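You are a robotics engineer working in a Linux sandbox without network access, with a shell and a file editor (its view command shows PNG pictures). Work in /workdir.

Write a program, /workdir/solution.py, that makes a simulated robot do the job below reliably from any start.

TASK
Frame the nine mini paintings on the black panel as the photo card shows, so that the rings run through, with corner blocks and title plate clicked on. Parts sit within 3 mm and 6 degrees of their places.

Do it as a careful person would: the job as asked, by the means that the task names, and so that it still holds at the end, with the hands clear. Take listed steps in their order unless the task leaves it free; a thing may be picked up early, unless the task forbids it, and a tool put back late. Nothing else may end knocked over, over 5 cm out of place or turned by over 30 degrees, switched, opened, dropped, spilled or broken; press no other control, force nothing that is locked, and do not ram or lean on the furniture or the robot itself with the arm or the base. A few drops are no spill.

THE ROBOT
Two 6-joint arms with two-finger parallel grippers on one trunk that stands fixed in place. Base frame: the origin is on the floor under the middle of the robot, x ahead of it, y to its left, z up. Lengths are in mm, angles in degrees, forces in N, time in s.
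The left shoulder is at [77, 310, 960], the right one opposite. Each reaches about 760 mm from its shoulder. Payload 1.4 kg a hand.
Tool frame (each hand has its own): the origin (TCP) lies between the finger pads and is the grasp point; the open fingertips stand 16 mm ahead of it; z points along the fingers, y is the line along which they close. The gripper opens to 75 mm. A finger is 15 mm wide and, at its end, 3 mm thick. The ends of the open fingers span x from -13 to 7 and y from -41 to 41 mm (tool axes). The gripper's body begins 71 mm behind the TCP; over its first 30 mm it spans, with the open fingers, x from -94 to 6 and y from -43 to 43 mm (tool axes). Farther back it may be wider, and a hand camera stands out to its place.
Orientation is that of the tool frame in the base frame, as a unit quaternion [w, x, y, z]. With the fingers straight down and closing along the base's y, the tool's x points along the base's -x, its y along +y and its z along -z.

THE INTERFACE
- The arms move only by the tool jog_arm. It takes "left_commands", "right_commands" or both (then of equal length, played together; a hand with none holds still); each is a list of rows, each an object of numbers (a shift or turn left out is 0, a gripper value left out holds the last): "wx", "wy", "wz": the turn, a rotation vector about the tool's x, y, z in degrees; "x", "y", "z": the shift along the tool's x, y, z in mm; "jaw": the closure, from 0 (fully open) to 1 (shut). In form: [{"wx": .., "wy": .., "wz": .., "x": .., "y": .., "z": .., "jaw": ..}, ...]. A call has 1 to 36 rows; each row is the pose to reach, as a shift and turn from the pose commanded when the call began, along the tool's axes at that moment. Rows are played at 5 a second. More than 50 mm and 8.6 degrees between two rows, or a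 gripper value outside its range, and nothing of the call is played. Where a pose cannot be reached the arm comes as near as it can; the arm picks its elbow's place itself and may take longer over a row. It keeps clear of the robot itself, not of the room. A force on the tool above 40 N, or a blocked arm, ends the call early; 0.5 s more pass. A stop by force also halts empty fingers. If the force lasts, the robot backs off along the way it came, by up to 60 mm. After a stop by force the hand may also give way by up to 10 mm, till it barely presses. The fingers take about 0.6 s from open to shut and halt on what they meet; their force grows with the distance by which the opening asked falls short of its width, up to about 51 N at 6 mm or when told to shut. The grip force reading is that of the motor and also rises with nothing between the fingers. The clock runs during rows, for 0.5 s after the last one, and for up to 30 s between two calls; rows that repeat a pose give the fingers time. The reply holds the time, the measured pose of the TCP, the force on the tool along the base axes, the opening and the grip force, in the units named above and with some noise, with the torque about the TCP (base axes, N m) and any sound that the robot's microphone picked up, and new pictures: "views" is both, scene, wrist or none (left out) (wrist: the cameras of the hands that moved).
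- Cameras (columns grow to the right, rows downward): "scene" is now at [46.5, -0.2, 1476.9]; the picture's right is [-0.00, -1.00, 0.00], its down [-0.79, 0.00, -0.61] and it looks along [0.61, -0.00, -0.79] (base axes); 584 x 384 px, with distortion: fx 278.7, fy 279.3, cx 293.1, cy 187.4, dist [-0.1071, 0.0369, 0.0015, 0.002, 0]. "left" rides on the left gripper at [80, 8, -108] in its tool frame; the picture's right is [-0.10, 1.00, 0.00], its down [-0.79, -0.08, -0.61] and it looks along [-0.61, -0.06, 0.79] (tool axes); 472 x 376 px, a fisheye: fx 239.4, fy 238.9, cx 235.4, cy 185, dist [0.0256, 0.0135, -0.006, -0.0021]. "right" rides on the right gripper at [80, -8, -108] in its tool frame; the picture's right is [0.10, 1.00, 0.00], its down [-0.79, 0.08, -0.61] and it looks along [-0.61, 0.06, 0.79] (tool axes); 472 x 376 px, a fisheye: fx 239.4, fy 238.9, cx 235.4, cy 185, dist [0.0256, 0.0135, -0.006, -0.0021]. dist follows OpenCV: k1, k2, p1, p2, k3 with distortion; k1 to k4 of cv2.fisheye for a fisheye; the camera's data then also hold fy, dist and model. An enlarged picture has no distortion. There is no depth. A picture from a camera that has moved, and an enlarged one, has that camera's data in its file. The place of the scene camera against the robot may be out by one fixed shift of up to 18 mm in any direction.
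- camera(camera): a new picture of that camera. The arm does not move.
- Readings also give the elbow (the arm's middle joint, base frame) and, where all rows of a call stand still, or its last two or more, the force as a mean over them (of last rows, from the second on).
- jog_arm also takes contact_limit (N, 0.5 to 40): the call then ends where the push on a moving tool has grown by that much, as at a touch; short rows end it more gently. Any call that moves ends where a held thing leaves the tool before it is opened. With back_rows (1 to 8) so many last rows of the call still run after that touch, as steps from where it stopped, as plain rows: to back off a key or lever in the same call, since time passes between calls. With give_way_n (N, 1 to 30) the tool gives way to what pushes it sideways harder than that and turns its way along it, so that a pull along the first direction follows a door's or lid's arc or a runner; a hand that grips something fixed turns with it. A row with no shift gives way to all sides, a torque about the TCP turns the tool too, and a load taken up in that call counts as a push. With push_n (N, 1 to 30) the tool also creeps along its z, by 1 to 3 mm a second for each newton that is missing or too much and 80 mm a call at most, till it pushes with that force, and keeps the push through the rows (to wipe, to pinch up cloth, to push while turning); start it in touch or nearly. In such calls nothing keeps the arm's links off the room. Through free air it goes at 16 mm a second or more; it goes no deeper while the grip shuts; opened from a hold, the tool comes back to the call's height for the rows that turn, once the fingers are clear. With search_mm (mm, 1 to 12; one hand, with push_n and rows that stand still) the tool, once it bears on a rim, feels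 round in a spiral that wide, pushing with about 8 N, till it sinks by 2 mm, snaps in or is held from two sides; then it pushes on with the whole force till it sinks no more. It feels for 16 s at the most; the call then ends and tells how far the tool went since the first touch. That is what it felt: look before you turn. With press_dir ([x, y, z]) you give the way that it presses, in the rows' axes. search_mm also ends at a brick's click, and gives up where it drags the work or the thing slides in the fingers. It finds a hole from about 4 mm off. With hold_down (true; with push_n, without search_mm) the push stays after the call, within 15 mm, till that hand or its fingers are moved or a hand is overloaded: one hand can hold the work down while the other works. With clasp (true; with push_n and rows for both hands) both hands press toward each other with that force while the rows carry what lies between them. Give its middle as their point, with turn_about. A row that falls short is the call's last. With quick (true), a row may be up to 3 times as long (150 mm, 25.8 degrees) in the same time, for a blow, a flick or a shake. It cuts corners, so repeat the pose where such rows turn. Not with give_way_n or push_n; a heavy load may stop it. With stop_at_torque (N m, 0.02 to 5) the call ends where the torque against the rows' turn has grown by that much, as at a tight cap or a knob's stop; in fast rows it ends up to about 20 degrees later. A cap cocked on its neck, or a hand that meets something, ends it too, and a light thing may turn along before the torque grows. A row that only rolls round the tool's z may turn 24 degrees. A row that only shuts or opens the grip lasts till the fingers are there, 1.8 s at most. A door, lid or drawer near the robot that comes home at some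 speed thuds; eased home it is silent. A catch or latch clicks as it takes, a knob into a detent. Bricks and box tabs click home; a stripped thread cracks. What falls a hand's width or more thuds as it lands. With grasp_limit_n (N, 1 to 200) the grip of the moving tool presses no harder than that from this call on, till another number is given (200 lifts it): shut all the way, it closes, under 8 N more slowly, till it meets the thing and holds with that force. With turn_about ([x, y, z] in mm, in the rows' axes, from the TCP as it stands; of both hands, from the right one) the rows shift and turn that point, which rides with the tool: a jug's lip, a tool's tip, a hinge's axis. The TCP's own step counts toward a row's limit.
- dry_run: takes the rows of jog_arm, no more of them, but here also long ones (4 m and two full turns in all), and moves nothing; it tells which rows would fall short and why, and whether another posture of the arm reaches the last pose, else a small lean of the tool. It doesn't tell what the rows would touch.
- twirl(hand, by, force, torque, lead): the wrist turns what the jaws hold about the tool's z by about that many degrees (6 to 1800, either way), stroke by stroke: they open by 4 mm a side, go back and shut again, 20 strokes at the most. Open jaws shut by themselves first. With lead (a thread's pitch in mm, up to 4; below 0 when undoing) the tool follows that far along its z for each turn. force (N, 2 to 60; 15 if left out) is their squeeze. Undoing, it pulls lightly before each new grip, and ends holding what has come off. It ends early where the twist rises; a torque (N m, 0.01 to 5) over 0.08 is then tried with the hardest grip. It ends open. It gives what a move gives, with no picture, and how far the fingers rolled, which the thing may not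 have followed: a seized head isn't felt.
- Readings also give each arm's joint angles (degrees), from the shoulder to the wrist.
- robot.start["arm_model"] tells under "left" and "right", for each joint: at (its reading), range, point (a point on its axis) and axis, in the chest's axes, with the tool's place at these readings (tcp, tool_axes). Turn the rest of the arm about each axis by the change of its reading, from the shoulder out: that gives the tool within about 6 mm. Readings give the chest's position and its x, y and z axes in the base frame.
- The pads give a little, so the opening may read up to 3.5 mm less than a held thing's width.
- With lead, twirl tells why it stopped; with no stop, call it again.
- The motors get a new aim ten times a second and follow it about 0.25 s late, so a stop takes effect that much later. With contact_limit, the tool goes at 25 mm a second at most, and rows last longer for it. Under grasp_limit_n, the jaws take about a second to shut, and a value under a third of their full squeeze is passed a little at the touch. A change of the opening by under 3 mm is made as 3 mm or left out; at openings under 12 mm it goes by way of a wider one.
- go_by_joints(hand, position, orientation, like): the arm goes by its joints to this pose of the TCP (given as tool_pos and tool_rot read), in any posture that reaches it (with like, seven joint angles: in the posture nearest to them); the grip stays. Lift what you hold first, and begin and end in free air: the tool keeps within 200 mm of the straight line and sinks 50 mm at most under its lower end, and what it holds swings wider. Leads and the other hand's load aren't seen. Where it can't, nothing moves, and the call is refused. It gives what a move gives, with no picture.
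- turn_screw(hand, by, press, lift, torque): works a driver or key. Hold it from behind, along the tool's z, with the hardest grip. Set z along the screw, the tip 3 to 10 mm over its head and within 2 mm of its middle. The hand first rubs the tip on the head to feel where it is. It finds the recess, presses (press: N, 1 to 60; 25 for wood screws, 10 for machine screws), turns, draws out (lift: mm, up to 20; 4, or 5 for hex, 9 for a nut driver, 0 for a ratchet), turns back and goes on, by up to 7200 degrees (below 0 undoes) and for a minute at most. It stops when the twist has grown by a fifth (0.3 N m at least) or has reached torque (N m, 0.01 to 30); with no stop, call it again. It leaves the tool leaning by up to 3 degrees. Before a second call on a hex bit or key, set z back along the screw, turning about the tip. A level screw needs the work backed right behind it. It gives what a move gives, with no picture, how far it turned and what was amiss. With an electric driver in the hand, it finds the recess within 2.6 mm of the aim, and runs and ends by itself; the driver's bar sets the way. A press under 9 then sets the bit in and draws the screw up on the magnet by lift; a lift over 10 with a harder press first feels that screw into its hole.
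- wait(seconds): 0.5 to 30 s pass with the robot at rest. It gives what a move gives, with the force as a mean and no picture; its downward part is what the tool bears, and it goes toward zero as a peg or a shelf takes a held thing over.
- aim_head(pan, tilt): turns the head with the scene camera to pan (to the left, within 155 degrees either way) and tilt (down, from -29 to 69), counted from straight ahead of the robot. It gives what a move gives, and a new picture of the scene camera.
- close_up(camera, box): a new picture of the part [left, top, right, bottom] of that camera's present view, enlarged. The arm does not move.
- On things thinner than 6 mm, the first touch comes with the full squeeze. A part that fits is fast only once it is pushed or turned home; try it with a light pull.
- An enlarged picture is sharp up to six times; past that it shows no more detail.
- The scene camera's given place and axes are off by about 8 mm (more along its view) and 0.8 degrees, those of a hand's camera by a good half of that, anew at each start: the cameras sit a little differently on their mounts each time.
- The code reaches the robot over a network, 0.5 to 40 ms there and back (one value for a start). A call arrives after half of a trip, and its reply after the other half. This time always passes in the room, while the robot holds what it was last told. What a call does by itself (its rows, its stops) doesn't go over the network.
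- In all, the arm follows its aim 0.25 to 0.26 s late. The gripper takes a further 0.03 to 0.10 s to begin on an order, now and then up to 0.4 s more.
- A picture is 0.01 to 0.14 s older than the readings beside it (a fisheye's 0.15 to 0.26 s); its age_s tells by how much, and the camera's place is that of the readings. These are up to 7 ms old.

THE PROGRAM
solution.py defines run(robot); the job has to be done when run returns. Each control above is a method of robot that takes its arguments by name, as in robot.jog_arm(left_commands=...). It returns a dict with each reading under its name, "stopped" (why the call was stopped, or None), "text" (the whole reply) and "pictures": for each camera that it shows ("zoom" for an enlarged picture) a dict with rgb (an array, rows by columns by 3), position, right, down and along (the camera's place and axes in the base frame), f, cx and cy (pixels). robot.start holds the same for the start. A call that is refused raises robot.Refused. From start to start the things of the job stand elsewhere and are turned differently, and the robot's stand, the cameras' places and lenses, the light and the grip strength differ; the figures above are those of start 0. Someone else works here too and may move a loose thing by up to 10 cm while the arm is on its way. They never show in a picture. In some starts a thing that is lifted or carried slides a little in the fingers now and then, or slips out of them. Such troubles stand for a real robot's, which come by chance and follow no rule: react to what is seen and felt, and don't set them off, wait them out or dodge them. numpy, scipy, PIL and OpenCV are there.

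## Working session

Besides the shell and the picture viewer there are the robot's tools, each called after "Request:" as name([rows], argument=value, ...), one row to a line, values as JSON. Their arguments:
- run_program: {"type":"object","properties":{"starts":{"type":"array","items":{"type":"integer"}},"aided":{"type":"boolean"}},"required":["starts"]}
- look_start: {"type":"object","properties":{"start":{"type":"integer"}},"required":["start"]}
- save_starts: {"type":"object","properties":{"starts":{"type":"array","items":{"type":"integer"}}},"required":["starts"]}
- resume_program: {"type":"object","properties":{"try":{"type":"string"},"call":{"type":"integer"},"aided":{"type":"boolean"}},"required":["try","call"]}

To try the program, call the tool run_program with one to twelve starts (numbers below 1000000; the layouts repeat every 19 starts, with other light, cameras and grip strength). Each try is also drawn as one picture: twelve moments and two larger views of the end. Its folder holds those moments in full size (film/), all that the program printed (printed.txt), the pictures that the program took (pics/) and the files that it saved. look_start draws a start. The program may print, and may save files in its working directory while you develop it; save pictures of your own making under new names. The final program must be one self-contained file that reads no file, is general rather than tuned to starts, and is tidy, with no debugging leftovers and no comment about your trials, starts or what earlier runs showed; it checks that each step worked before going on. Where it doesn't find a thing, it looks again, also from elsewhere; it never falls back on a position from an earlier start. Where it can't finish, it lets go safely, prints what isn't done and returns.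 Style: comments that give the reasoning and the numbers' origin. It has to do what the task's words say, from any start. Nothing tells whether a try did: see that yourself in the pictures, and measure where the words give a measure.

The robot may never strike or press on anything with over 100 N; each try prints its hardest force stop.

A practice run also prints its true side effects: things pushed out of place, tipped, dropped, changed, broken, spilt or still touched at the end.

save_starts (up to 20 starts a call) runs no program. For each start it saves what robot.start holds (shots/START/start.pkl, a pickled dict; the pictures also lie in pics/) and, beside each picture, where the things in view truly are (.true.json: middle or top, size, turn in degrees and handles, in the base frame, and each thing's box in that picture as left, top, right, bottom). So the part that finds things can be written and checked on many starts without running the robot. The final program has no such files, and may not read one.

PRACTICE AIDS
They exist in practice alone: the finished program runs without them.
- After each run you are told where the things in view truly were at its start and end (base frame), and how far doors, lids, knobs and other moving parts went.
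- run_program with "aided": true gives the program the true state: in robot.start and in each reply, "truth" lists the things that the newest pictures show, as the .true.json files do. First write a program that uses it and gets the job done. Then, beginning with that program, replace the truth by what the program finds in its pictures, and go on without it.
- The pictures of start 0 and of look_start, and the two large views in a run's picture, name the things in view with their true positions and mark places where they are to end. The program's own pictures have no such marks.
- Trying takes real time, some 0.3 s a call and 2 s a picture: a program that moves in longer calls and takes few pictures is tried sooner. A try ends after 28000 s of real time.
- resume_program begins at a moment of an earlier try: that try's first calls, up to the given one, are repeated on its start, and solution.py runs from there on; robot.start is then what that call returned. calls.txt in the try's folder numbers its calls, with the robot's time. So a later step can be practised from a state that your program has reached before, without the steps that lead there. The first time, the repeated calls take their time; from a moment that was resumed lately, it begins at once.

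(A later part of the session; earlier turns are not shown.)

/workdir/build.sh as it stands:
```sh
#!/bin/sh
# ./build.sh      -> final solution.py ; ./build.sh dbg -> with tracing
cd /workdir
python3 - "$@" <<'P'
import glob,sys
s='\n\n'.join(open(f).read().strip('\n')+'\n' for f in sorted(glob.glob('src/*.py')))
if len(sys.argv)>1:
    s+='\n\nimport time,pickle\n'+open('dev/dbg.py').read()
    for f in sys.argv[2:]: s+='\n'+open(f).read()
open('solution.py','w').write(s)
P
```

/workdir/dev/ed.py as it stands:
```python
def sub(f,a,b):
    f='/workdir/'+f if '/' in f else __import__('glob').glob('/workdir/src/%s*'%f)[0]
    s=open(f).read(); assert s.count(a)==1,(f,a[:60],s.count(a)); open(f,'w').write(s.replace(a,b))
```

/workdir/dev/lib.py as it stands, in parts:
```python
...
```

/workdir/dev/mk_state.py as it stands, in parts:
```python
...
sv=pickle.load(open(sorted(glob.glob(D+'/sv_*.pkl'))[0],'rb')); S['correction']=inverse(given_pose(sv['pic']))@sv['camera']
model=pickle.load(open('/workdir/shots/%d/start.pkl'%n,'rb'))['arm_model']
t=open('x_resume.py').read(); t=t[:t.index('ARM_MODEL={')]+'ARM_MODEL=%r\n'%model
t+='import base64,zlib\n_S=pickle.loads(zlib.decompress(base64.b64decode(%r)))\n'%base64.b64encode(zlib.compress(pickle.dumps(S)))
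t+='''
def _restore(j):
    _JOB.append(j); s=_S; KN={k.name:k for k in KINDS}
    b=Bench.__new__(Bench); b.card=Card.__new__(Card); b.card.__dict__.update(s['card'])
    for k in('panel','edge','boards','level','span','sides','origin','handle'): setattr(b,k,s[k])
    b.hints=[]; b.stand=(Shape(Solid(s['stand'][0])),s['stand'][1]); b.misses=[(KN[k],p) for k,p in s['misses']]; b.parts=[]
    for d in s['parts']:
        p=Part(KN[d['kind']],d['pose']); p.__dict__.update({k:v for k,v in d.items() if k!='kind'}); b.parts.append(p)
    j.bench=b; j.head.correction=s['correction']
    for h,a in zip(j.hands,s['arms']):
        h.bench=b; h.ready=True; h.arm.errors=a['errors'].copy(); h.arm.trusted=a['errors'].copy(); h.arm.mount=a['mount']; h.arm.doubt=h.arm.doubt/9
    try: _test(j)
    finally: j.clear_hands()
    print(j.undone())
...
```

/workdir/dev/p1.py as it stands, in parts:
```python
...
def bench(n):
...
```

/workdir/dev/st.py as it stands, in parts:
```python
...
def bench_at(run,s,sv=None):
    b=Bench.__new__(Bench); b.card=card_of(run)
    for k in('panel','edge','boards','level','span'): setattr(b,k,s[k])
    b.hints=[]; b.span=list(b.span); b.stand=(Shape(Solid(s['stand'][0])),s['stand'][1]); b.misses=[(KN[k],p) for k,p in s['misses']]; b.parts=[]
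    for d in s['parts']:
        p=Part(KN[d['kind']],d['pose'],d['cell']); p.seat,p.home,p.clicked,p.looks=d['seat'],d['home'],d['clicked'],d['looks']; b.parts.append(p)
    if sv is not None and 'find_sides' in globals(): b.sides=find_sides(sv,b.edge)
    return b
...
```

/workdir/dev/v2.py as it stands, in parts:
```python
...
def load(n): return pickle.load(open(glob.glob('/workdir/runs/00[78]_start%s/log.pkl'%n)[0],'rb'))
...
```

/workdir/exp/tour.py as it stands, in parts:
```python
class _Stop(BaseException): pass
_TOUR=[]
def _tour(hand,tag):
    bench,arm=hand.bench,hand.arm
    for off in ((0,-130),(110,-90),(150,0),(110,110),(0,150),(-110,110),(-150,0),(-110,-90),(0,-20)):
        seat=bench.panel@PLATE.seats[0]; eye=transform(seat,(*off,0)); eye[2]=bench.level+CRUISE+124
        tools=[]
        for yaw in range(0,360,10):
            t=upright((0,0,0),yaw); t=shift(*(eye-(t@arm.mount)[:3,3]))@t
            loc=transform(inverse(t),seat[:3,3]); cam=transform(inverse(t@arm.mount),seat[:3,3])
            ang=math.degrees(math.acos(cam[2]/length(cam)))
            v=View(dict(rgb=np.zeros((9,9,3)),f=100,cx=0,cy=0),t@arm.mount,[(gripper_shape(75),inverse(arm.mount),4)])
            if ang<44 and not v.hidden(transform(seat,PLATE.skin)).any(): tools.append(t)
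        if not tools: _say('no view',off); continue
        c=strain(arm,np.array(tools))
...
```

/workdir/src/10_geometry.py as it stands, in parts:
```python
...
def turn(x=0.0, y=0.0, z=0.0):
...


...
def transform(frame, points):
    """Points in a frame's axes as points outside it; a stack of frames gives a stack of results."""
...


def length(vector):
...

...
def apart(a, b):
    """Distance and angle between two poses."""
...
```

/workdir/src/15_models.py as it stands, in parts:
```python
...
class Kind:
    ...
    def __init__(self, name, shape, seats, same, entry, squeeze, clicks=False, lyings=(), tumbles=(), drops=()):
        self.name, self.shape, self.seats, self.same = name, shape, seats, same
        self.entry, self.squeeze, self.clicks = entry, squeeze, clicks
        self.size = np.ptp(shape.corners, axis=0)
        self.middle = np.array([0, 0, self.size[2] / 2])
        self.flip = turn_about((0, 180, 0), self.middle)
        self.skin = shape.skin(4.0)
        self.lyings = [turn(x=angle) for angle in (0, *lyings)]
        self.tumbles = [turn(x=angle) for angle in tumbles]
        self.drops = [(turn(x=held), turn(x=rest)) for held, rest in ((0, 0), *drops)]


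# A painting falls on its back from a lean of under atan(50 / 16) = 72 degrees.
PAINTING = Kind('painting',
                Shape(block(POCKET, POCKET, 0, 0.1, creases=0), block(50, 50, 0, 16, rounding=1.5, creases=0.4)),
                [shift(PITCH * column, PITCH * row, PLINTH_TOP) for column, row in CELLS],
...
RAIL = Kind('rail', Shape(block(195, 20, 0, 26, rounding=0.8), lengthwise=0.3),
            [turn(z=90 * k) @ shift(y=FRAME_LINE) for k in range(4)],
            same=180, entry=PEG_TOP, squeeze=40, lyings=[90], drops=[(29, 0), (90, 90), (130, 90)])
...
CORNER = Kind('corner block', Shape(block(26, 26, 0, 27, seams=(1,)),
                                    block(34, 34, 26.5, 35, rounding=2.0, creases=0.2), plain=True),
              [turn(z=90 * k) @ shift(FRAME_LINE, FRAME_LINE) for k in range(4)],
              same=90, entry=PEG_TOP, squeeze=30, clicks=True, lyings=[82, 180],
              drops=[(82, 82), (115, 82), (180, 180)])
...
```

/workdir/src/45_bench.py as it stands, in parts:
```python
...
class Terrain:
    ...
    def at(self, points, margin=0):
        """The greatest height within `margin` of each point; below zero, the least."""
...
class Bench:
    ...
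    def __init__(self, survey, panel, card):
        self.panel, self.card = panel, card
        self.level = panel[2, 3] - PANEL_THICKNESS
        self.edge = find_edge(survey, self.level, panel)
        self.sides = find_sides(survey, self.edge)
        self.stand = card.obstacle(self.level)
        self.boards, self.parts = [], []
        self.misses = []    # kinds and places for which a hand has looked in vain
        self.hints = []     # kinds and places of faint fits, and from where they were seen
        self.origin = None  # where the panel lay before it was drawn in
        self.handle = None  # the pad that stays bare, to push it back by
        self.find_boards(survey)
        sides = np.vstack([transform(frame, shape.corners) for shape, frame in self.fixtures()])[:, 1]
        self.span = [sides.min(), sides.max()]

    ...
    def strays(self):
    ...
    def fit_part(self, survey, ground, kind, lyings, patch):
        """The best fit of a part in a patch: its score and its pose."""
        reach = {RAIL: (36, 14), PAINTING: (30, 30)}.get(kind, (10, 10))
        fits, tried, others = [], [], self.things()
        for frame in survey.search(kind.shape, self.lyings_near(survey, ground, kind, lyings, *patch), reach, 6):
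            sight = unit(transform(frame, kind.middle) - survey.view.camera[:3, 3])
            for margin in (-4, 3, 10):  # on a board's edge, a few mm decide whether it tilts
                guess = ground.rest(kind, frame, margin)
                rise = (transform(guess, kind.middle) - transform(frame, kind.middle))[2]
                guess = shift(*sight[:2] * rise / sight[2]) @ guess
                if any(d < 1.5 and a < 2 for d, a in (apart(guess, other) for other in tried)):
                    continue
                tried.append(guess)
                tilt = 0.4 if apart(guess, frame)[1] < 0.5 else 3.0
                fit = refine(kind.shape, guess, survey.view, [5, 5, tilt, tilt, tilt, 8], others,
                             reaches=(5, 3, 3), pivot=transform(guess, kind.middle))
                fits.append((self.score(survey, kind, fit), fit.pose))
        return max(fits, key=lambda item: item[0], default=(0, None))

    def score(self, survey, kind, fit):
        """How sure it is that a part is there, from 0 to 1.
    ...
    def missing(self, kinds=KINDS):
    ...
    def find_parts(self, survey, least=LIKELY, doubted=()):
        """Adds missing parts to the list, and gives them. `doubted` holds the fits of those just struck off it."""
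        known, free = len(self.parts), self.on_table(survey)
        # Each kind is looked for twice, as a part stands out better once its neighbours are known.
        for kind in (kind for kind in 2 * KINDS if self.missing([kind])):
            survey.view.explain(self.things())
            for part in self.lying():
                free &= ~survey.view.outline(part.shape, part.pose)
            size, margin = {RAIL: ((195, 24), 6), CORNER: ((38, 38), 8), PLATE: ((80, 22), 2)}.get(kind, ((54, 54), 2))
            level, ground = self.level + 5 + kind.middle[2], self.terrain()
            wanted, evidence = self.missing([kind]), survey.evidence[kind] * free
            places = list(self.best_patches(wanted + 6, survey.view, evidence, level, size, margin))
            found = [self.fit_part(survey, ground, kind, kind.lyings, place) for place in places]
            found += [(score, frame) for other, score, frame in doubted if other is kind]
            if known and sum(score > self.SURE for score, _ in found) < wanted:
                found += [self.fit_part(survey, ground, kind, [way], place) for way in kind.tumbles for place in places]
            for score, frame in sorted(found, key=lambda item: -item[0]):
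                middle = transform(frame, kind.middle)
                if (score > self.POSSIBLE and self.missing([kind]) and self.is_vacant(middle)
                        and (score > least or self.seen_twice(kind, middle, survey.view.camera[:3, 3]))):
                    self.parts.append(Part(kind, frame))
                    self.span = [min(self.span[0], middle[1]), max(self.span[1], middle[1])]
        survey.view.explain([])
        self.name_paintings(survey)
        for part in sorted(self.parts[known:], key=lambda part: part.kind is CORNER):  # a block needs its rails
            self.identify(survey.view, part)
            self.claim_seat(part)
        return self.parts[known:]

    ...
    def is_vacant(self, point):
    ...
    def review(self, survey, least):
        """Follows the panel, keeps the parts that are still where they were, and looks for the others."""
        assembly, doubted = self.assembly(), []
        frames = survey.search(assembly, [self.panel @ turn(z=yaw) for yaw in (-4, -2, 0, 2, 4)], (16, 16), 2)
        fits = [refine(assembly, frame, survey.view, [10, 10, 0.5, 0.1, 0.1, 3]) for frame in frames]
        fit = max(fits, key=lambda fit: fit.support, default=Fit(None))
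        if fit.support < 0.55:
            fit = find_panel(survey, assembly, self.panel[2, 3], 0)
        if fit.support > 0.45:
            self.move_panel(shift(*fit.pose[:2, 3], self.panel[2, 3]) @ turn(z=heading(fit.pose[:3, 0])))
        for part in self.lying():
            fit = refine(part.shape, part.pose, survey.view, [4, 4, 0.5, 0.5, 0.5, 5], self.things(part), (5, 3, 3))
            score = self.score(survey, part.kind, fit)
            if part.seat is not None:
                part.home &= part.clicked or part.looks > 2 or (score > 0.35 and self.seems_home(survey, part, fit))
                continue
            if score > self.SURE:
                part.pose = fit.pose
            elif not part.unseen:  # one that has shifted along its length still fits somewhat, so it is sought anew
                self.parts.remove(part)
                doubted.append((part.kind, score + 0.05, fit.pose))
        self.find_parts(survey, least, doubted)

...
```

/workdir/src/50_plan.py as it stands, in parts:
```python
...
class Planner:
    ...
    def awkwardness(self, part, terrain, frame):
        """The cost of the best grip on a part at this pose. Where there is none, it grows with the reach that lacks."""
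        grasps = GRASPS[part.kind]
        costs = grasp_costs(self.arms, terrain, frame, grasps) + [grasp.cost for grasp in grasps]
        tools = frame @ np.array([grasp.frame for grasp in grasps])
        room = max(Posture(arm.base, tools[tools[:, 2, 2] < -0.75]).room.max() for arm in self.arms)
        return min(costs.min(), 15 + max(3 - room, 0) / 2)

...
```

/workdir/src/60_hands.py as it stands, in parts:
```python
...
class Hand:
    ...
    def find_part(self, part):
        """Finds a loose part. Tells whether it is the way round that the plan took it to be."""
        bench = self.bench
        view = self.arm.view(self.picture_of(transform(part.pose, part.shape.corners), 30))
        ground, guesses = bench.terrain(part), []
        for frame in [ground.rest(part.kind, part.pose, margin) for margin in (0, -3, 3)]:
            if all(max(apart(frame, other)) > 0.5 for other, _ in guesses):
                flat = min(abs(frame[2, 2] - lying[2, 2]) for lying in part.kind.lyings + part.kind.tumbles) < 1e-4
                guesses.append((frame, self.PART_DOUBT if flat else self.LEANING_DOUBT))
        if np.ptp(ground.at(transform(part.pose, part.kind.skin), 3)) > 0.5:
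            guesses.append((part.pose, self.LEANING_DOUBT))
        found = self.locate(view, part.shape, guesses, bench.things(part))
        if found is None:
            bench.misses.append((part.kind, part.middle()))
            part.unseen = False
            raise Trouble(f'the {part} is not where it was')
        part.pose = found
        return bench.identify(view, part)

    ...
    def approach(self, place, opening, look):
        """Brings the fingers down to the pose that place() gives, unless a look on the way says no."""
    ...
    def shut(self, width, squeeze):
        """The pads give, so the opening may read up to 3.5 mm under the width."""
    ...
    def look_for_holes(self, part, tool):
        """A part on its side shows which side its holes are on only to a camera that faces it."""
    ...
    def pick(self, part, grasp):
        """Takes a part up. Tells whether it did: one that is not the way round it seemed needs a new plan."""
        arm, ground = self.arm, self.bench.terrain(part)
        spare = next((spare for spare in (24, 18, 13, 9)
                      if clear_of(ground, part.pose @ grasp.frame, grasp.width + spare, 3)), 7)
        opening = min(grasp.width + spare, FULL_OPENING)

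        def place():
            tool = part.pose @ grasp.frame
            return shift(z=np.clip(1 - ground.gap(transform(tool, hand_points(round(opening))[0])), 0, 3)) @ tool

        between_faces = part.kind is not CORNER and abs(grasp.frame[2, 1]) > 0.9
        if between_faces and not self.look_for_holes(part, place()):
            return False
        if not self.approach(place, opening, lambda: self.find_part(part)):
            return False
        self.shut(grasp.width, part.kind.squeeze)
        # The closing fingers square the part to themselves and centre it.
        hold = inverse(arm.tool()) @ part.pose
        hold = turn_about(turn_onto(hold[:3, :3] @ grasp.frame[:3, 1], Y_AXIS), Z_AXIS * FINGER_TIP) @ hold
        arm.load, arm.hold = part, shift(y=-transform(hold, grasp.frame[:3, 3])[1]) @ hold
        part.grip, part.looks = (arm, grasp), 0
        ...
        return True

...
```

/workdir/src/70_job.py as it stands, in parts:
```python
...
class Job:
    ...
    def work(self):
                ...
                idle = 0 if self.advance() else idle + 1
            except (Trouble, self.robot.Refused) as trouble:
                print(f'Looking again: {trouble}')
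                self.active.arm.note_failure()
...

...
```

```bash
cd /workdir/dev && python3 - <<'E'
from ed import sub
sub('50','''.room.max() for arm in self.arms)''','''.room.max(initial=-90) for arm in self.arms)''')
sub('45','''        self.hints = []     #''','''        self.refuted = []   # kinds and poses at which a grip has failed
        self.hints = []     #''')
sub('45','''        return max(fits, key=lambda item: item[0], default=(0, None))

    def score(''','''        return max(fits, key=lambda item: item[0] - self.handicap(kind, item[1]), default=(0, None))

    def handicap(self, kind, frame):
        """By how much a fit has to beat the others of the same part, whose scores differ by about 0.05 by chance.

        A rail is seldom rolled onto an edge, but the light top of a flat one fits that pose well.
        And a way of lying in which grips have failed yields to the next best one.
        """
        middle = transform(frame, kind.middle)
        failures = sum(other is kind and length(transform(failed, kind.middle) - middle) < 10
                       and abs(failed[2, :3] @ frame[2, :3]) > 0.98 for other, failed in self.refuted)
        return 0.1 * kind.is_rolled(frame) + 0.05 * min(failures, 3)

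    def score(''')
sub('45','''            for score, frame in sorted(found, key=lambda item: -item[0]):
                middle = transform(frame, kind.middle)
                if (score > self.POSSIBLE and self.missing([kind]) and self.is_vacant(middle)
''','''            found = [(score, frame) for score, frame in found if score > self.POSSIBLE]
            for score, frame in sorted(found, key=lambda item: self.handicap(kind, item[1]) - item[0]):
                middle = transform(frame, kind.middle)
                if (self.missing([kind]) and self.is_vacant(middle)
''')
sub('45','''            if score > self.SURE:
                part.pose = fit.pose
''','''            if score > self.SURE and not self.handicap(part.kind, fit.pose):
                part.pose = fit.pose
''')
sub('15','''        self.drops = [(turn(x=held), turn(x=rest)) for held, rest in ((0, 0), *drops)]
''','''        self.drops = [(turn(x=held), turn(x=rest)) for held, rest in ((0, 0), *drops)]

    def is_rolled(self, frame):
        """Whether this is a rail that is turned about its length by over 15 degrees off any of its faces."""
        return self is RAIL and np.abs(frame[2, 1:3]).min() > 0.26
''')
sub('60','''            if all(max(apart(frame, other)) > 0.5 for other, _ in guesses):
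                flat =''','''            if part.kind.is_rolled(frame) and not part.kind.is_rolled(part.pose):
                continue  # a peg that it only touches can seem to be under it
            if all(max(apart(frame, other)) > 0.5 for other, _ in guesses):
                flat =''')
sub('60','''        if np.ptp(ground.at(transform(part.pose, part.kind.skin), 3)) > 0.5:''','''        if not guesses or np.ptp(ground.at(transform(part.pose, part.kind.skin), 3)) > 0.5:''')
sub('60','''        between_faces = part.kind is not CORNER and abs(grasp.frame[2, 1]) > 0.9
        if between_faces and not self.look_for_holes(part, place()):
            return False
        if not self.approach(place, opening, lambda: self.find_part(part)):
            return False
        self.shut(grasp.width, part.kind.squeeze)
''','''        planned, between_faces = part.pose, part.kind is not CORNER and abs(grasp.frame[2, 1]) > 0.9
        try:
            if between_faces and not self.look_for_holes(part, place()):
                return False
            if not self.approach(place, opening, lambda: self.find_part(part)):
                return False
            self.shut(grasp.width, part.kind.squeeze)
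        except Trouble:
            self.bench.refuted.append((part.kind, planned))
            raise
''')
sub('70','''            except (Trouble, self.robot.Refused) as trouble:
''','''            except (Trouble, self.robot.Refused, ValueError) as trouble:  # the last is from a fit gone astray
''')
E
grep -n "found += \|found = " ../src/45_bench.py; python3 u3.py 062_start127 | grep -v "^   0"; sed -i "s/b.hints=\[\]; b.stand/b.hints=[]; b.refuted=[]; b.stand/" mk_state.py; sed -i "s/b.hints=\[\]; b.span/b.hints=[]; b.refuted=[]; b.span/" st.py; awk 'length>120' ../src/*.py
python3 - <<'E'
import pickle
s=pickle.load(open('/workdir/shots/127/start.pkl','rb'))
t=open('/workdir/dev/x_resume.py').read()
open('/workdir/dev/x_resume127.py','w').write(t[:t.index('ARM_MODEL={')]+'ARM_MODEL=%r\n'%s['arm_model']+'''
class _Stop(BaseException): pass
_adv9=Job.advance
def _adv8(s):
    if any(p.kind is RAIL and p.home for p in s.bench.parts) and not s.bench.strays(): raise _Stop
    if len(_LOG)>260: raise _Stop
    return _adv9(s)
Job.advance=_adv8
Job.MOST_SEARCHES=0
_run9=run
def run(robot):
    try: _run9(robot)
    except _Stop: print('test over')
''')
E
cd .. && ./build.sh dbg dev/x_resume127.py
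```

```text
65:    best, found = np.max(responses, axis=0), []
447:            found = [self.fit_part(survey, ground, kind, kind.lyings, place) for place in places]
448:            found += [(score, frame) for other, score, frame in doubted if other is kind]
450:                found += [self.fit_part(survey, ground, kind, [way], place) for way in kind.tumbles for place in places]
451:            found = [(score, frame) for score, frame in found if score > self.POSSIBLE]
['005_zoom', '073_zoom', '099_zoom', '121_zoom', '148_zoom', '170_zoom', '194_zoom']
panel [582.01 -23.88 759.28] 17
073_zoom rail [ 447.86 -106.54   10.  ] [0. 1. 0.] 80.96895378255729
  rest 0 [ 447.86 -106.54   10.  ] [0. 1. 0.]
  rest -3 [ 447.86 -106.54   10.  ] [0. 1. 0.]
  rest -4 [ 447.86 -106.54   10.  ] [0. 1. 0.]
  rest -5 [ 447.86 -106.54   10.  ] [0. 1. 0.]
  rest 3 [ 447.86 -106.54   14.76] [-0.    0.9   0.45]
099_zoom rail [ 447.89 -106.58   10.01] [0. 1. 0.] 80.97938698858955
  rest 0 [ 447.89 -106.58   10.  ] [0. 1. 0.]
  rest -3 [ 447.89 -106.58   10.  ] [-0.  1.  0.]
  rest -4 [ 447.89 -106.58   10.  ] [-0.  1.  0.]
  rest -5 [ 447.89 -106.58   10.  ] [0. 1. 0.]
  rest 3 [ 447.89 -106.58   14.76] [-0.    0.9   0.45]
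```

Request:
resume_program(try="062_start127", call=61)

```text
start 127: the program ran to its end; ended at 257 s after 87 calls; force stops 0; side effects: none; picture: runs/064_start127/film.png
truly, at the start (base frame, mm): backing panel middle [568.0, -10.0, 754.0], turned -90.0 degrees; mini painting middle [326.0, 259.0, 754.0], turned 94.0 degrees; mini painting middle [626.0, 277.0, 757.0], turned -52.0 degrees; mini painting middle [599.0, 173.0, 757.0], turned 141.0 degrees; mini painting middle [357.0, 354.0, 757.0], turned -69.0 degrees; mini painting middle [467.0, 177.0, 757.0], turned 32.0 degrees; mini painting middle [437.0, 510.0, 748.0], turned -43.0 degrees; mini painting middle [536.0, 503.0, 748.0], turned -116.0 degrees; mini painting middle [364.0, 143.0, 756.0], turned -53.0 degrees; mini painting middle [492.0, 276.0, 757.0], turned 92.0 degrees; frame rail middle [533.0, -210.0, 762.0], turned 0.0 degrees; frame rail middle [533.0, -260.0, 762.0], turned 0.0 degrees; frame rail middle [533.0, -310.0, 762.0], turned 0.0 degrees; frame rail middle [533.0, -360.0, 762.0], turned 0.0 degrees; corner block middle [420.0, -493.0, 755.0], turned 83.0 degrees; corner block middle [727.0, -444.0, 757.0], turned 174.0 degrees
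truly, at the end (base frame, mm): backing panel middle [568.0, -10.0, 754.0], turned -90.0 degrees; mini painting middle [326.0, 259.0, 754.0], turned 94.0 degrees; mini painting middle [626.0, 277.0, 757.0], turned -52.0 degrees; mini painting middle [599.0, 173.0, 757.0], turned 141.0 degrees; mini painting middle [357.0, 354.0, 757.0], turned -69.0 degrees; mini painting middle [467.0, 177.0, 757.0], turned 32.0 degrees; mini painting middle [437.0, 510.0, 748.0], turned -43.0 degrees; mini painting middle [536.0, 503.0, 748.0], turned -116.0 degrees; mini painting middle [364.0, 143.0, 756.0], turned -53.0 degrees; mini painting middle [492.0, 276.0, 757.0], turned 92.0 degrees; frame rail middle [533.0, -210.0, 762.0], turned 0.0 degrees; frame rail middle [533.0, -260.0, 762.0], turned 0.0 degrees; frame rail middle [473.0, -10.0, 765.0], turned 90.0 degrees; frame rail middle [471.0, -427.0, 759.0], turned 1.0 degrees; corner block middle [420.0, -493.0, 755.0], turned 83.0 degrees; corner block middle [727.0, -444.0, 757.0], turned 174.0 degrees
test over
```

```bash
cd /workdir && ./build.sh && awk 'length>120' solution.py | head; wc -l solution.py; python3 dev/replay2.py 025_start54 2>&1 | tail -5; grep -n "dbg\|DEBUG\|pickle\|open(" solution.py | head
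```

```text
2810 solution.py
025_start54 diverged 129 257
```

```bash
cd /workdir; wc -l solution.py; tail -30 solution.py
```

```text
2810 solution.py
            self.returning = False
            self.work()

    def clear_hands(self):
        """Puts back what is still held, and parks."""
        for hand in self.hands:
            try:
                self.put_away(hand)
            except (Trouble, self.robot.Refused):
                hand.release()
            with contextlib.suppress(Trouble, self.robot.Refused):
                hand.park()

    def run(self):
        self.clear_hands()
        self.bench = self.head.first_look()
        if self.bench is None:
            print('Not done: the panel or the photo card is nowhere to be seen.')
            return
        for hand in self.hands:
            hand.bench = self.bench
        try:
            self.assemble()
        finally:
            self.clear_hands()
        print('Not done: ' + '; '.join(self.undone()) if self.undone() else 'Done: all parts are in place.')


def run(robot):
    Job(robot).run()
```

Request:
run_program(starts=[133,134,135,137,138])

```text
start 133: the program ran to its end; ended at 1116 s after 887 calls; force stops 0; side effects: none; picture: runs/065_start133/film.png
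truly, at the start (base frame, mm): backing panel middle [564.0, -52.0, 754.0], turned -93.0 degrees; mini painting middle [498.0, 155.0, 757.0], turned 92.0 degrees; mini painting middle [605.0, 151.0, 757.0], turned 171.0 degrees; mini painting middle [364.0, 80.0, 748.0], turned 19.0 degrees; mini painting middle [399.0, 412.0, 753.0], turned 79.0 degrees; mini painting middle [628.0, 452.0, 748.0], turned -38.0 degrees; mini painting middle [329.0, 413.0, 753.0], turned 95.0 degrees; mini painting middle [345.0, 180.0, 757.0], turned -164.0 degrees; mini painting middle [513.0, 349.0, 757.0], turned 178.0 degrees; mini painting middle [533.0, 270.0, 757.0], turned 5.0 degrees; frame rail middle [547.0, -236.0, 762.0], turned 1.0 degrees; frame rail middle [547.0, -286.0, 762.0], turned 1.0 degrees; frame rail middle [487.0, -338.0, 762.0], turned 174.0 degrees; frame rail middle [548.0, -386.0, 762.0], turned 1.0 degrees; corner block middle [671.0, -551.0, 757.0], turned 65.0 degrees; corner block middle [341.0, -368.0, 755.0], turned 91.0 degrees
truly, at the end (base frame, mm): backing panel middle [541.0, -52.0, 754.0], turned -92.0 degrees; mini painting middle [623.0, 9.0, 768.0], turned -92.0 degrees; mini painting middle [620.0, -55.0, 768.0], turned -92.0 degrees; mini painting middle [618.0, -119.0, 768.0], turned -92.0 degrees; mini painting middle [559.0, 12.0, 768.0], turned -92.0 degrees; mini painting middle [556.0, -53.0, 768.0], turned -93.0 degrees; mini painting middle [554.0, -116.0, 768.0], turned -92.0 degrees; mini painting middle [495.0, 14.0, 768.0], turned -92.0 degrees; mini painting middle [493.0, -50.0, 768.0], turned -93.0 degrees; mini painting middle [490.0, -113.0, 768.0], turned -92.0 degrees; frame rail middle [667.0, -57.0, 765.0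], turned 88.0 degrees; frame rail middle [561.0, 59.0, 765.0], turned -2.0 degrees; frame rail middle [445.0, -48.0, 765.0], turned -92.0 degrees; frame rail middle [552.0, -163.0, 765.0], turned -2.0 degrees; corner block middle [663.0, -168.0, 770.0], turned -3.0 degrees; corner block middle [672.0, 54.0, 770.0], turned -2.0 degrees
Done: all parts are in place.

start 134: the program ran to its end; ended at 1035 s after 809 calls; force stops 0; side effects: none; picture: runs/065_start134/film.png
truly, at the start (base frame, mm): backing panel middle [550.0, 114.0, 754.0], turned -93.0 degrees; mini painting middle [482.0, 305.0, 757.0], turned 174.0 degrees; mini painting middle [640.0, 319.0, 757.0], turned -26.0 degrees; mini painting middle [504.0, 481.0, 757.0], turned -95.0 degrees; mini painting middle [573.0, 618.0, 748.0], turned -72.0 degrees; mini painting middle [418.0, 514.0, 757.0], turned 25.0 degrees; mini painting middle [669.0, 463.0, 754.0], turned -62.0 degrees; mini painting middle [342.0, 379.0, 755.0], turned -43.0 degrees; mini painting middle [342.0, 171.0, 748.0], turned -114.0 degrees; mini painting middle [491.0, 398.0, 757.0], turned 9.0 degrees; frame rail middle [545.0, -48.0, 750.0], turned 4.0 degrees; frame rail middle [514.0, -124.0, 762.0], turned -1.0 degrees; frame rail middle [439.0, -186.0, 762.0], turned -178.0 degrees; frame rail middle [509.0, -240.0, 762.0], turned 2.0 degrees; corner block middle [349.0, -413.0, 757.0], turned -97.0 degrees; corner block middle [673.0, -281.0, 757.0], turned -172.0 degrees
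truly, at the end (base frame, mm): backing panel middle [541.0, 108.0, 754.0], turned -93.0 degrees; mini painting middle [624.0, 168.0, 768.0], turned -93.0 degrees; mini painting middle [620.0, 104.0, 768.0], turned -93.0 degrees; mini painting middle [617.0, 40.0, 768.0], turned -93.0 degrees; mini painting middle [560.0, 171.0, 768.0], turned -93.0 degrees; mini painting middle [556.0, 108.0, 768.0], turned -93.0 degrees; mini painting middle [553.0, 44.0, 768.0], turned -93.0 degrees; mini painting middle [496.0, 175.0, 768.0], turned -93.0 degrees; mini painting middle [492.0, 111.0, 768.0], turned -93.0 degrees; mini painting middle [489.0, 47.0, 768.0], turned -93.0 degrees; frame rail middle [667.0, 101.0, 765.0], turned -93.0 degrees; frame rail middle [562.0, 218.0, 765.0], turned -3.0 degrees; frame rail middle [550.0, -4.0, 765.0], turned 177.0 degrees; frame rail middle [445.0, 113.0, 765.0], turned 87.0 degrees; corner block middle [440.0, 2.0, 770.0], turned 177.0 degrees; corner block middle [673.0, 212.0, 770.0], turned -93.0 degrees
Looking again: the arm does not get there
Done: all parts are in place.

start 135: the program ran to its end; ended at 982 s after 847 calls; force stops 0; side effects: none; picture: runs/065_start135/film.png
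truly, at the start (base frame, mm): backing panel middle [522.0, 78.0, 754.0], turned -90.0 degrees; mini painting middle [559.0, 379.0, 757.0], turned 102.0 degrees; mini painting middle [555.0, 299.0, 757.0], turned -18.0 degrees; mini painting middle [706.0, 330.0, 748.0], turned 68.0 degrees; mini painting middle [683.0, 487.0, 748.0], turned 139.0 degrees; mini painting middle [318.0, 541.0, 754.0], turned -93.0 degrees; mini painting middle [317.0, 319.0, 757.0], turned 22.0 degrees; mini painting middle [328.0, 214.0, 748.0], turned -82.0 degrees; mini painting middle [555.0, 599.0, 748.0], turned -106.0 degrees; mini painting middle [388.0, 406.0, 757.0], turned 23.0 degrees; frame rail middle [635.0, -119.0, 760.0], turned 172.0 degrees; frame rail middle [316.0, -118.0, 762.0], turned -72.0 degrees; frame rail middle [486.0, -207.0, 762.0], turned -1.0 degrees; frame rail middle [485.0, -257.0, 762.0], turned -1.0 degrees; corner block middle [399.0, -332.0, 766.0], turned -23.0 degrees; corner block middle [596.0, -444.0, 757.0], turned 18.0 degrees
truly, at the end (base frame, mm): backing panel middle [511.0, 73.0, 754.0], turned -91.0 degrees; mini painting middle [592.0, 136.0, 768.0], turned -91.0 degrees; mini painting middle [591.0, 73.0, 768.0], turned -91.0 degrees; mini painting middle [590.0, 9.0, 768.0], turned -91.0 degrees; mini painting middle [528.0, 137.0, 768.0], turned -91.0 degrees; mini painting middle [527.0, 73.0, 768.0], turned -91.0 degrees; mini painting middle [526.0, 9.0, 768.0], turned -91.0 degrees; mini painting middle [464.0, 137.0, 768.0], turned -91.0 degrees; mini painting middle [464.0, 74.0, 768.0], turned -91.0 degrees; mini painting middle [462.0, 10.0, 768.0], turned -91.0 degrees; frame rail middle [638.0, 71.0, 765.0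], turned -91.0 degrees; frame rail middle [528.0, 184.0, 765.0], turned -1.0 degrees; frame rail middle [416.0, 75.0, 765.0], turned 89.0 degrees; frame rail middle [525.0, -38.0, 765.0], turned -1.0 degrees; corner block middle [415.0, -37.0, 770.0], turned 89.0 degrees; corner block middle [637.0, -40.0, 770.0], turned -1.0 degrees
Done: all parts are in place.

start 137: the program ran to its end; ended at 1047 s after 842 calls; force stops 0; side effects: none; picture: runs/065_start137/film.png
truly, at the start (base frame, mm): backing panel middle [568.0, -60.0, 754.0], turned -90.0 degrees; mini painting middle [370.0, -18.0, 748.0], turned -153.0 degrees; mini painting middle [521.0, 111.0, 755.0], turned 12.0 degrees; mini painting middle [416.0, 229.0, 757.0], turned -163.0 degrees; mini painting middle [620.0, 396.0, 754.0], turned 12.0 degrees; mini painting middle [576.0, 241.0, 757.0], turned 107.0 degrees; mini painting middle [391.0, 407.0, 753.0], turned 31.0 degrees; mini painting middle [500.0, 474.0, 748.0], turned 32.0 degrees; mini painting middle [355.0, 116.0, 755.0], turned 141.0 degrees; mini painting middle [503.0, 217.0, 757.0], turned -95.0 degrees; frame rail middle [428.0, -207.0, 750.0], turned -180.0 degrees; frame rail middle [603.0, -304.0, 762.0], turned -175.0 degrees; frame rail middle [520.0, -353.0, 762.0], turned 1.0 degrees; frame rail middle [521.0, -403.0, 762.0], turned 1.0 degrees; corner block middle [494.0, -599.0, 757.0], turned -38.0 degrees; corner block middle [390.0, -281.0, 766.0], turned -28.0 degrees
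truly, at the end (base frame, mm): backing panel middle [562.0, -52.0, 754.0], turned -89.0 degrees; mini painting middle [640.0, 13.0, 768.0], turned -89.0 degrees; mini painting middle [641.0, -51.0, 768.0], turned -89.0 degrees; mini painting middle [642.0, -115.0, 768.0], turned -89.0 degrees; mini painting middle [576.0, 12.0, 768.0], turned -89.0 degrees; mini painting middle [577.0, -52.0, 768.0], turned -89.0 degrees; mini painting middle [578.0, -116.0, 768.0], turned -89.0 degrees; mini painting middle [512.0, 11.0, 768.0], turned -89.0 degrees; mini painting middle [513.0, -52.0, 768.0], turned -89.0 degrees; mini painting middle [514.0, -116.0, 768.0], turned -89.0 degrees; frame rail middle [689.0, -50.0, 765.0], turned -89.0 degrees; frame rail middle [576.0, 59.0, 765.0], turned -179.0 degrees; frame rail middle [579.0, -163.0, 765.0], turned 1.0 degrees; frame rail middle [467.0, -54.0, 765.0], turned 91.0 degrees; corner block middle [691.0, -161.0, 770.0], turned 1.0 degrees; corner block middle [465.0, 58.0, 770.0], turned -89.0 degrees
Done: all parts are in place.

start 138: the program ran to its end; ended at 1319 s after 1089 calls; force stops 0; side effects: none; picture: runs/065_start138/film.png
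truly, at the start (base frame, mm): backing panel middle [516.0, 15.0, 754.0], turned -89.0 degrees; mini painting middle [351.0, 238.0, 757.0], turned -89.0 degrees; mini painting middle [362.0, 381.0, 757.0], turned 122.0 degrees; mini painting middle [297.0, 129.0, 748.0], turned -55.0 degrees; mini painting middle [594.0, 501.0, 748.0], turned 25.0 degrees; mini painting middle [378.0, 508.0, 748.0], turned -102.0 degrees; mini painting middle [568.0, 302.0, 757.0], turned 12.0 degrees; mini painting middle [275.0, 330.0, 753.0], turned 178.0 degrees; mini painting middle [315.0, -59.0, 748.0], turned -120.0 degrees; mini painting middle [443.0, 300.0, 757.0], turned 92.0 degrees; frame rail middle [346.0, -166.0, 762.0], turned 7.0 degrees; frame rail middle [480.0, -228.0, 762.0], turned 2.0 degrees; frame rail middle [481.0, -278.0, 762.0], turned 2.0 degrees; frame rail middle [483.0, -328.0, 762.0], turned 2.0 degrees; corner block middle [398.0, -395.0, 766.0], turned 74.0 degrees; corner block middle [672.0, -470.0, 757.0], turned -143.0 degrees
truly, at the end (base frame, mm): backing panel middle [497.0, 13.0, 754.0], turned -89.0 degrees; mini painting middle [576.0, 78.0, 768.0], turned -89.0 degrees; mini painting middle [576.0, 14.0, 768.0], turned -89.0 degrees; mini painting middle [577.0, -51.0, 768.0], turned -89.0 degrees; mini painting middle [512.0, 77.0, 768.0], turned -89.0 degrees; mini painting middle [512.0, 13.0, 768.0], turned -89.0 degrees; mini painting middle [513.0, -51.0, 768.0], turned -89.0 degrees; mini painting middle [448.0, 76.0, 768.0], turned -89.0 degrees; mini painting middle [449.0, 12.0, 768.0], turned -90.0 degrees; mini painting middle [449.0, -52.0, 768.0], turned -89.0 degrees; frame rail middle [402.0, 12.0, 765.0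], turned 90.0 degrees; frame rail middle [514.0, -98.0, 765.0], turned 1.0 degrees; frame rail middle [511.0, 124.0, 765.0], turned 1.0 degrees; frame rail middle [624.0, 14.0, 765.0], turned -89.0 degrees; corner block middle [403.0, -99.0, 770.0], turned -90.0 degrees; corner block middle [625.0, -97.0, 770.0], turned 90.0 degrees
Looking again: stopped in row 8 (right hand): the held thing left the tool; the commanded pose is now the measured one
Looking again: stopped in row 5 (right hand): the held thing left the tool; the commanded pose is now the measured one
Looking again: stopped in row 4 (left hand): the held thing left the tool; the commanded pose is now the measured one
Looking again: something lies where the corner block was to go
Looking again: something lies where the corner block was to go
Done: all parts are in place.
```

```bash
cd /workdir; cp solution.py dev/solution_065.py; cd dev; cat fin.py; python3 fin.py 065
```

```text
"""fin.py RUNPREFIX: last head survey of each run, cropped to card + panel"""
from lib import *
import os
def pic(run,name):
    p=json.load(open('../runs/%s/pics/%s.json'%(run,name))); p['rgb']=cv2.imread('../runs/%s/pics/%s.png'%(run,name))[:,:,::-1]; return p
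def names(run): return sorted((os.path.basename(f)[:-5] for f in glob.glob('../runs/%s/pics/*.json'%run) if 'true' not in f),key=lambda s:int(s.split('_')[0]))
def surveys(run):
    N=names(run); out=[]; cur=[]
    for n in N:
        p=json.load(open('../runs/%s/pics/%s.json'%(run,n)))
        if 'zoom' in n and p['position'][2]>1400 and 700<p['f']<900:
            cur.append(n)
            if len(cur)==6: out.append(cur); cur=[]
        else: cur=[]
    return out
if __name__=='__main__':
    ims=[];lab=[]
    for d in sorted(sum([glob.glob('../runs/%s*'%a) for a in sys.argv[1:]],[])):
        run=os.path.basename(d); S=surveys(run)
        if not S: continue
        S=[s for s in S if abs(pic(run,s[0])['along'][1])<0.1]
        p=stitched([pic(run,n) for n in S[-1]]); v=View(p,given_pose(p))
        sv=Survey(v,table_grid(750,8)[25:85,45:170]); g=cv2.blur(np.float32(sv.evidence[PAINTING]),(150,120)); g[:int(g.shape[0]*.45)]=0; g[:,:450]=0; g[:,1200:]=0
        y,x=np.unravel_index(g.argmax(),g.shape); x=int(np.clip(x,200,g.shape[1]-200))
        im=p['rgb'][:,:,::-1]; ims.append(np.ascontiguousarray(im[0:min(im.shape[0],600),x-190:x+190])); lab.append(run[4:]+' '+open(d+'/printed.txt').read().strip().split('\n')[-1][:14])
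    sheet(ims,'../view/fin.jpg',4,None,lab)
```

View /workdir/view/fin.jpg

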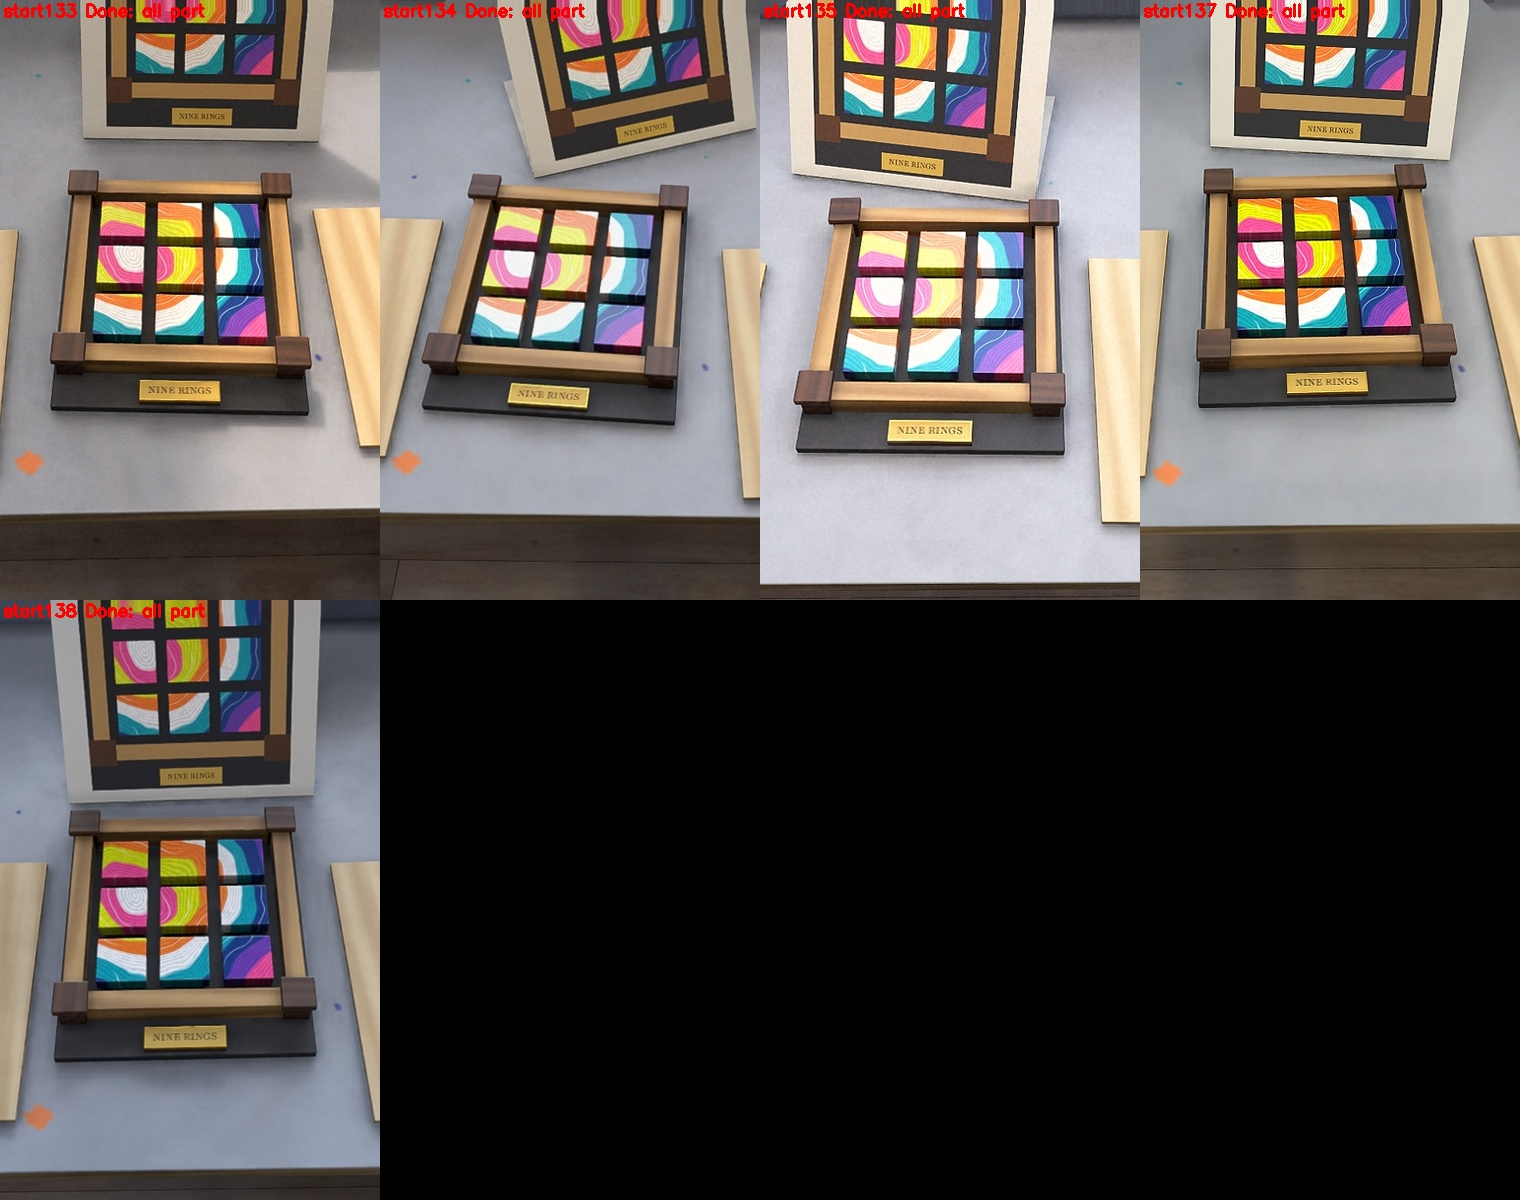

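View /workdir/runs/065_start138/film.png

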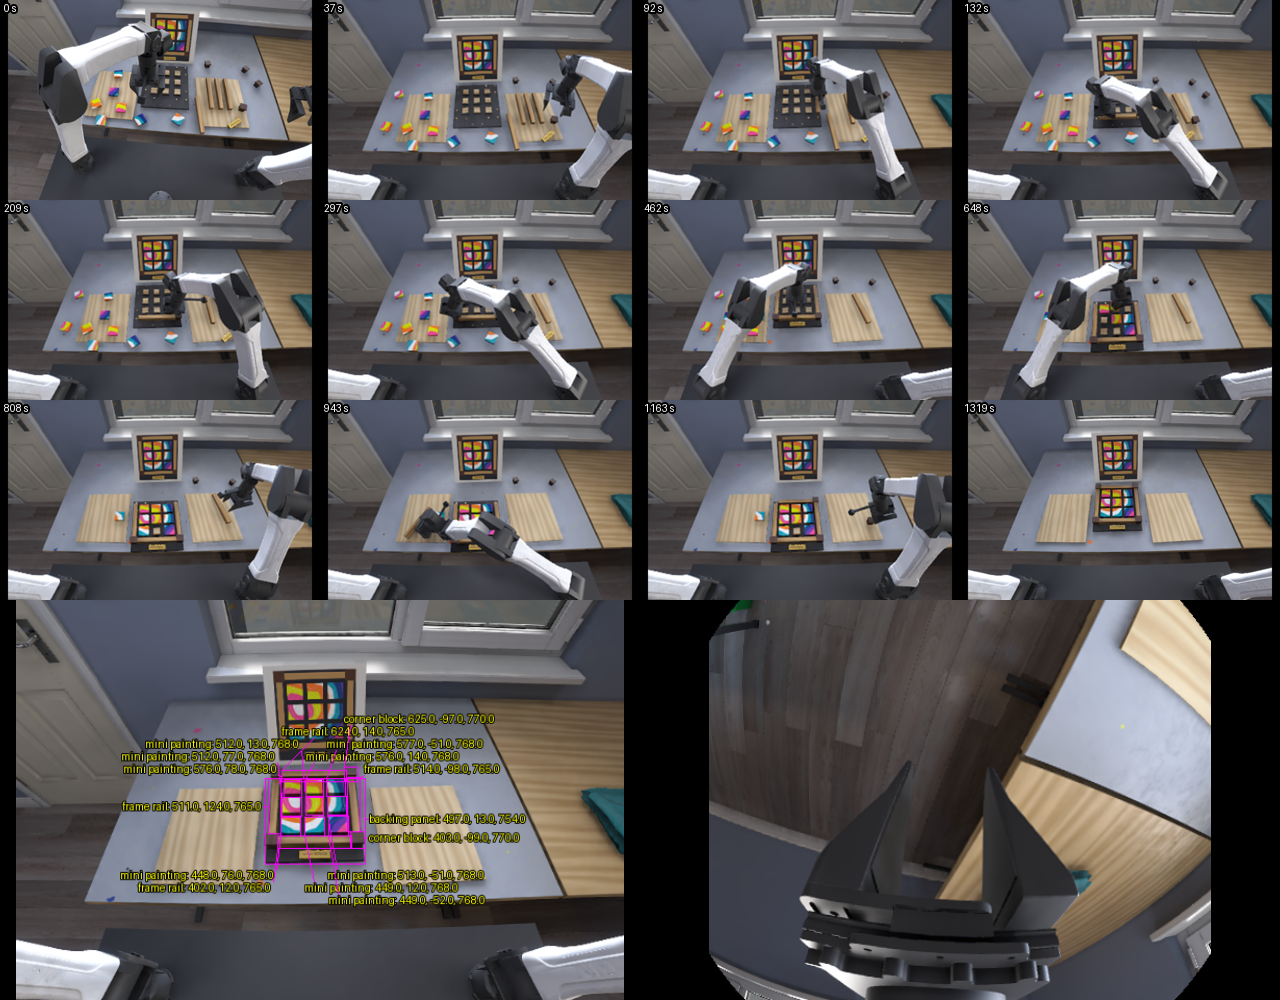

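```bash
cd /workdir; cmp solution.py dev/solution_065.py && python3 -m py_compile solution.py && echo ok; grep -n "dbg\|pickle\|truth\|[^_.a-z]open(" solution.py | head; for d in runs/062_* runs/065_*; do echo "$d: slips $(grep -c 'left the tool' $d/printed.txt) | $(tail -1 $d/printed.txt | cut -c1-80)"; done
```

```text
ok
runs/062_start127: slips 1 | ValueError: zero-size array to reduction operation maximum which has no identity
runs/062_start128: slips 0 | Done: all parts are in place.
runs/062_start129: slips 3 | Done: all parts are in place.
runs/062_start130: slips 0 | Done: all parts are in place.
runs/062_start132: slips 1 | Done: all parts are in place.
runs/065_start133: slips 0 | Done: all parts are in place.
runs/065_start134: slips 0 | Done: all parts are in place.
runs/065_start135: slips 0 | Done: all parts are in place.
runs/065_start137: slips 0 | Done: all parts are in place.
runs/065_start138: slips 3 | Done: all parts are in place.
```

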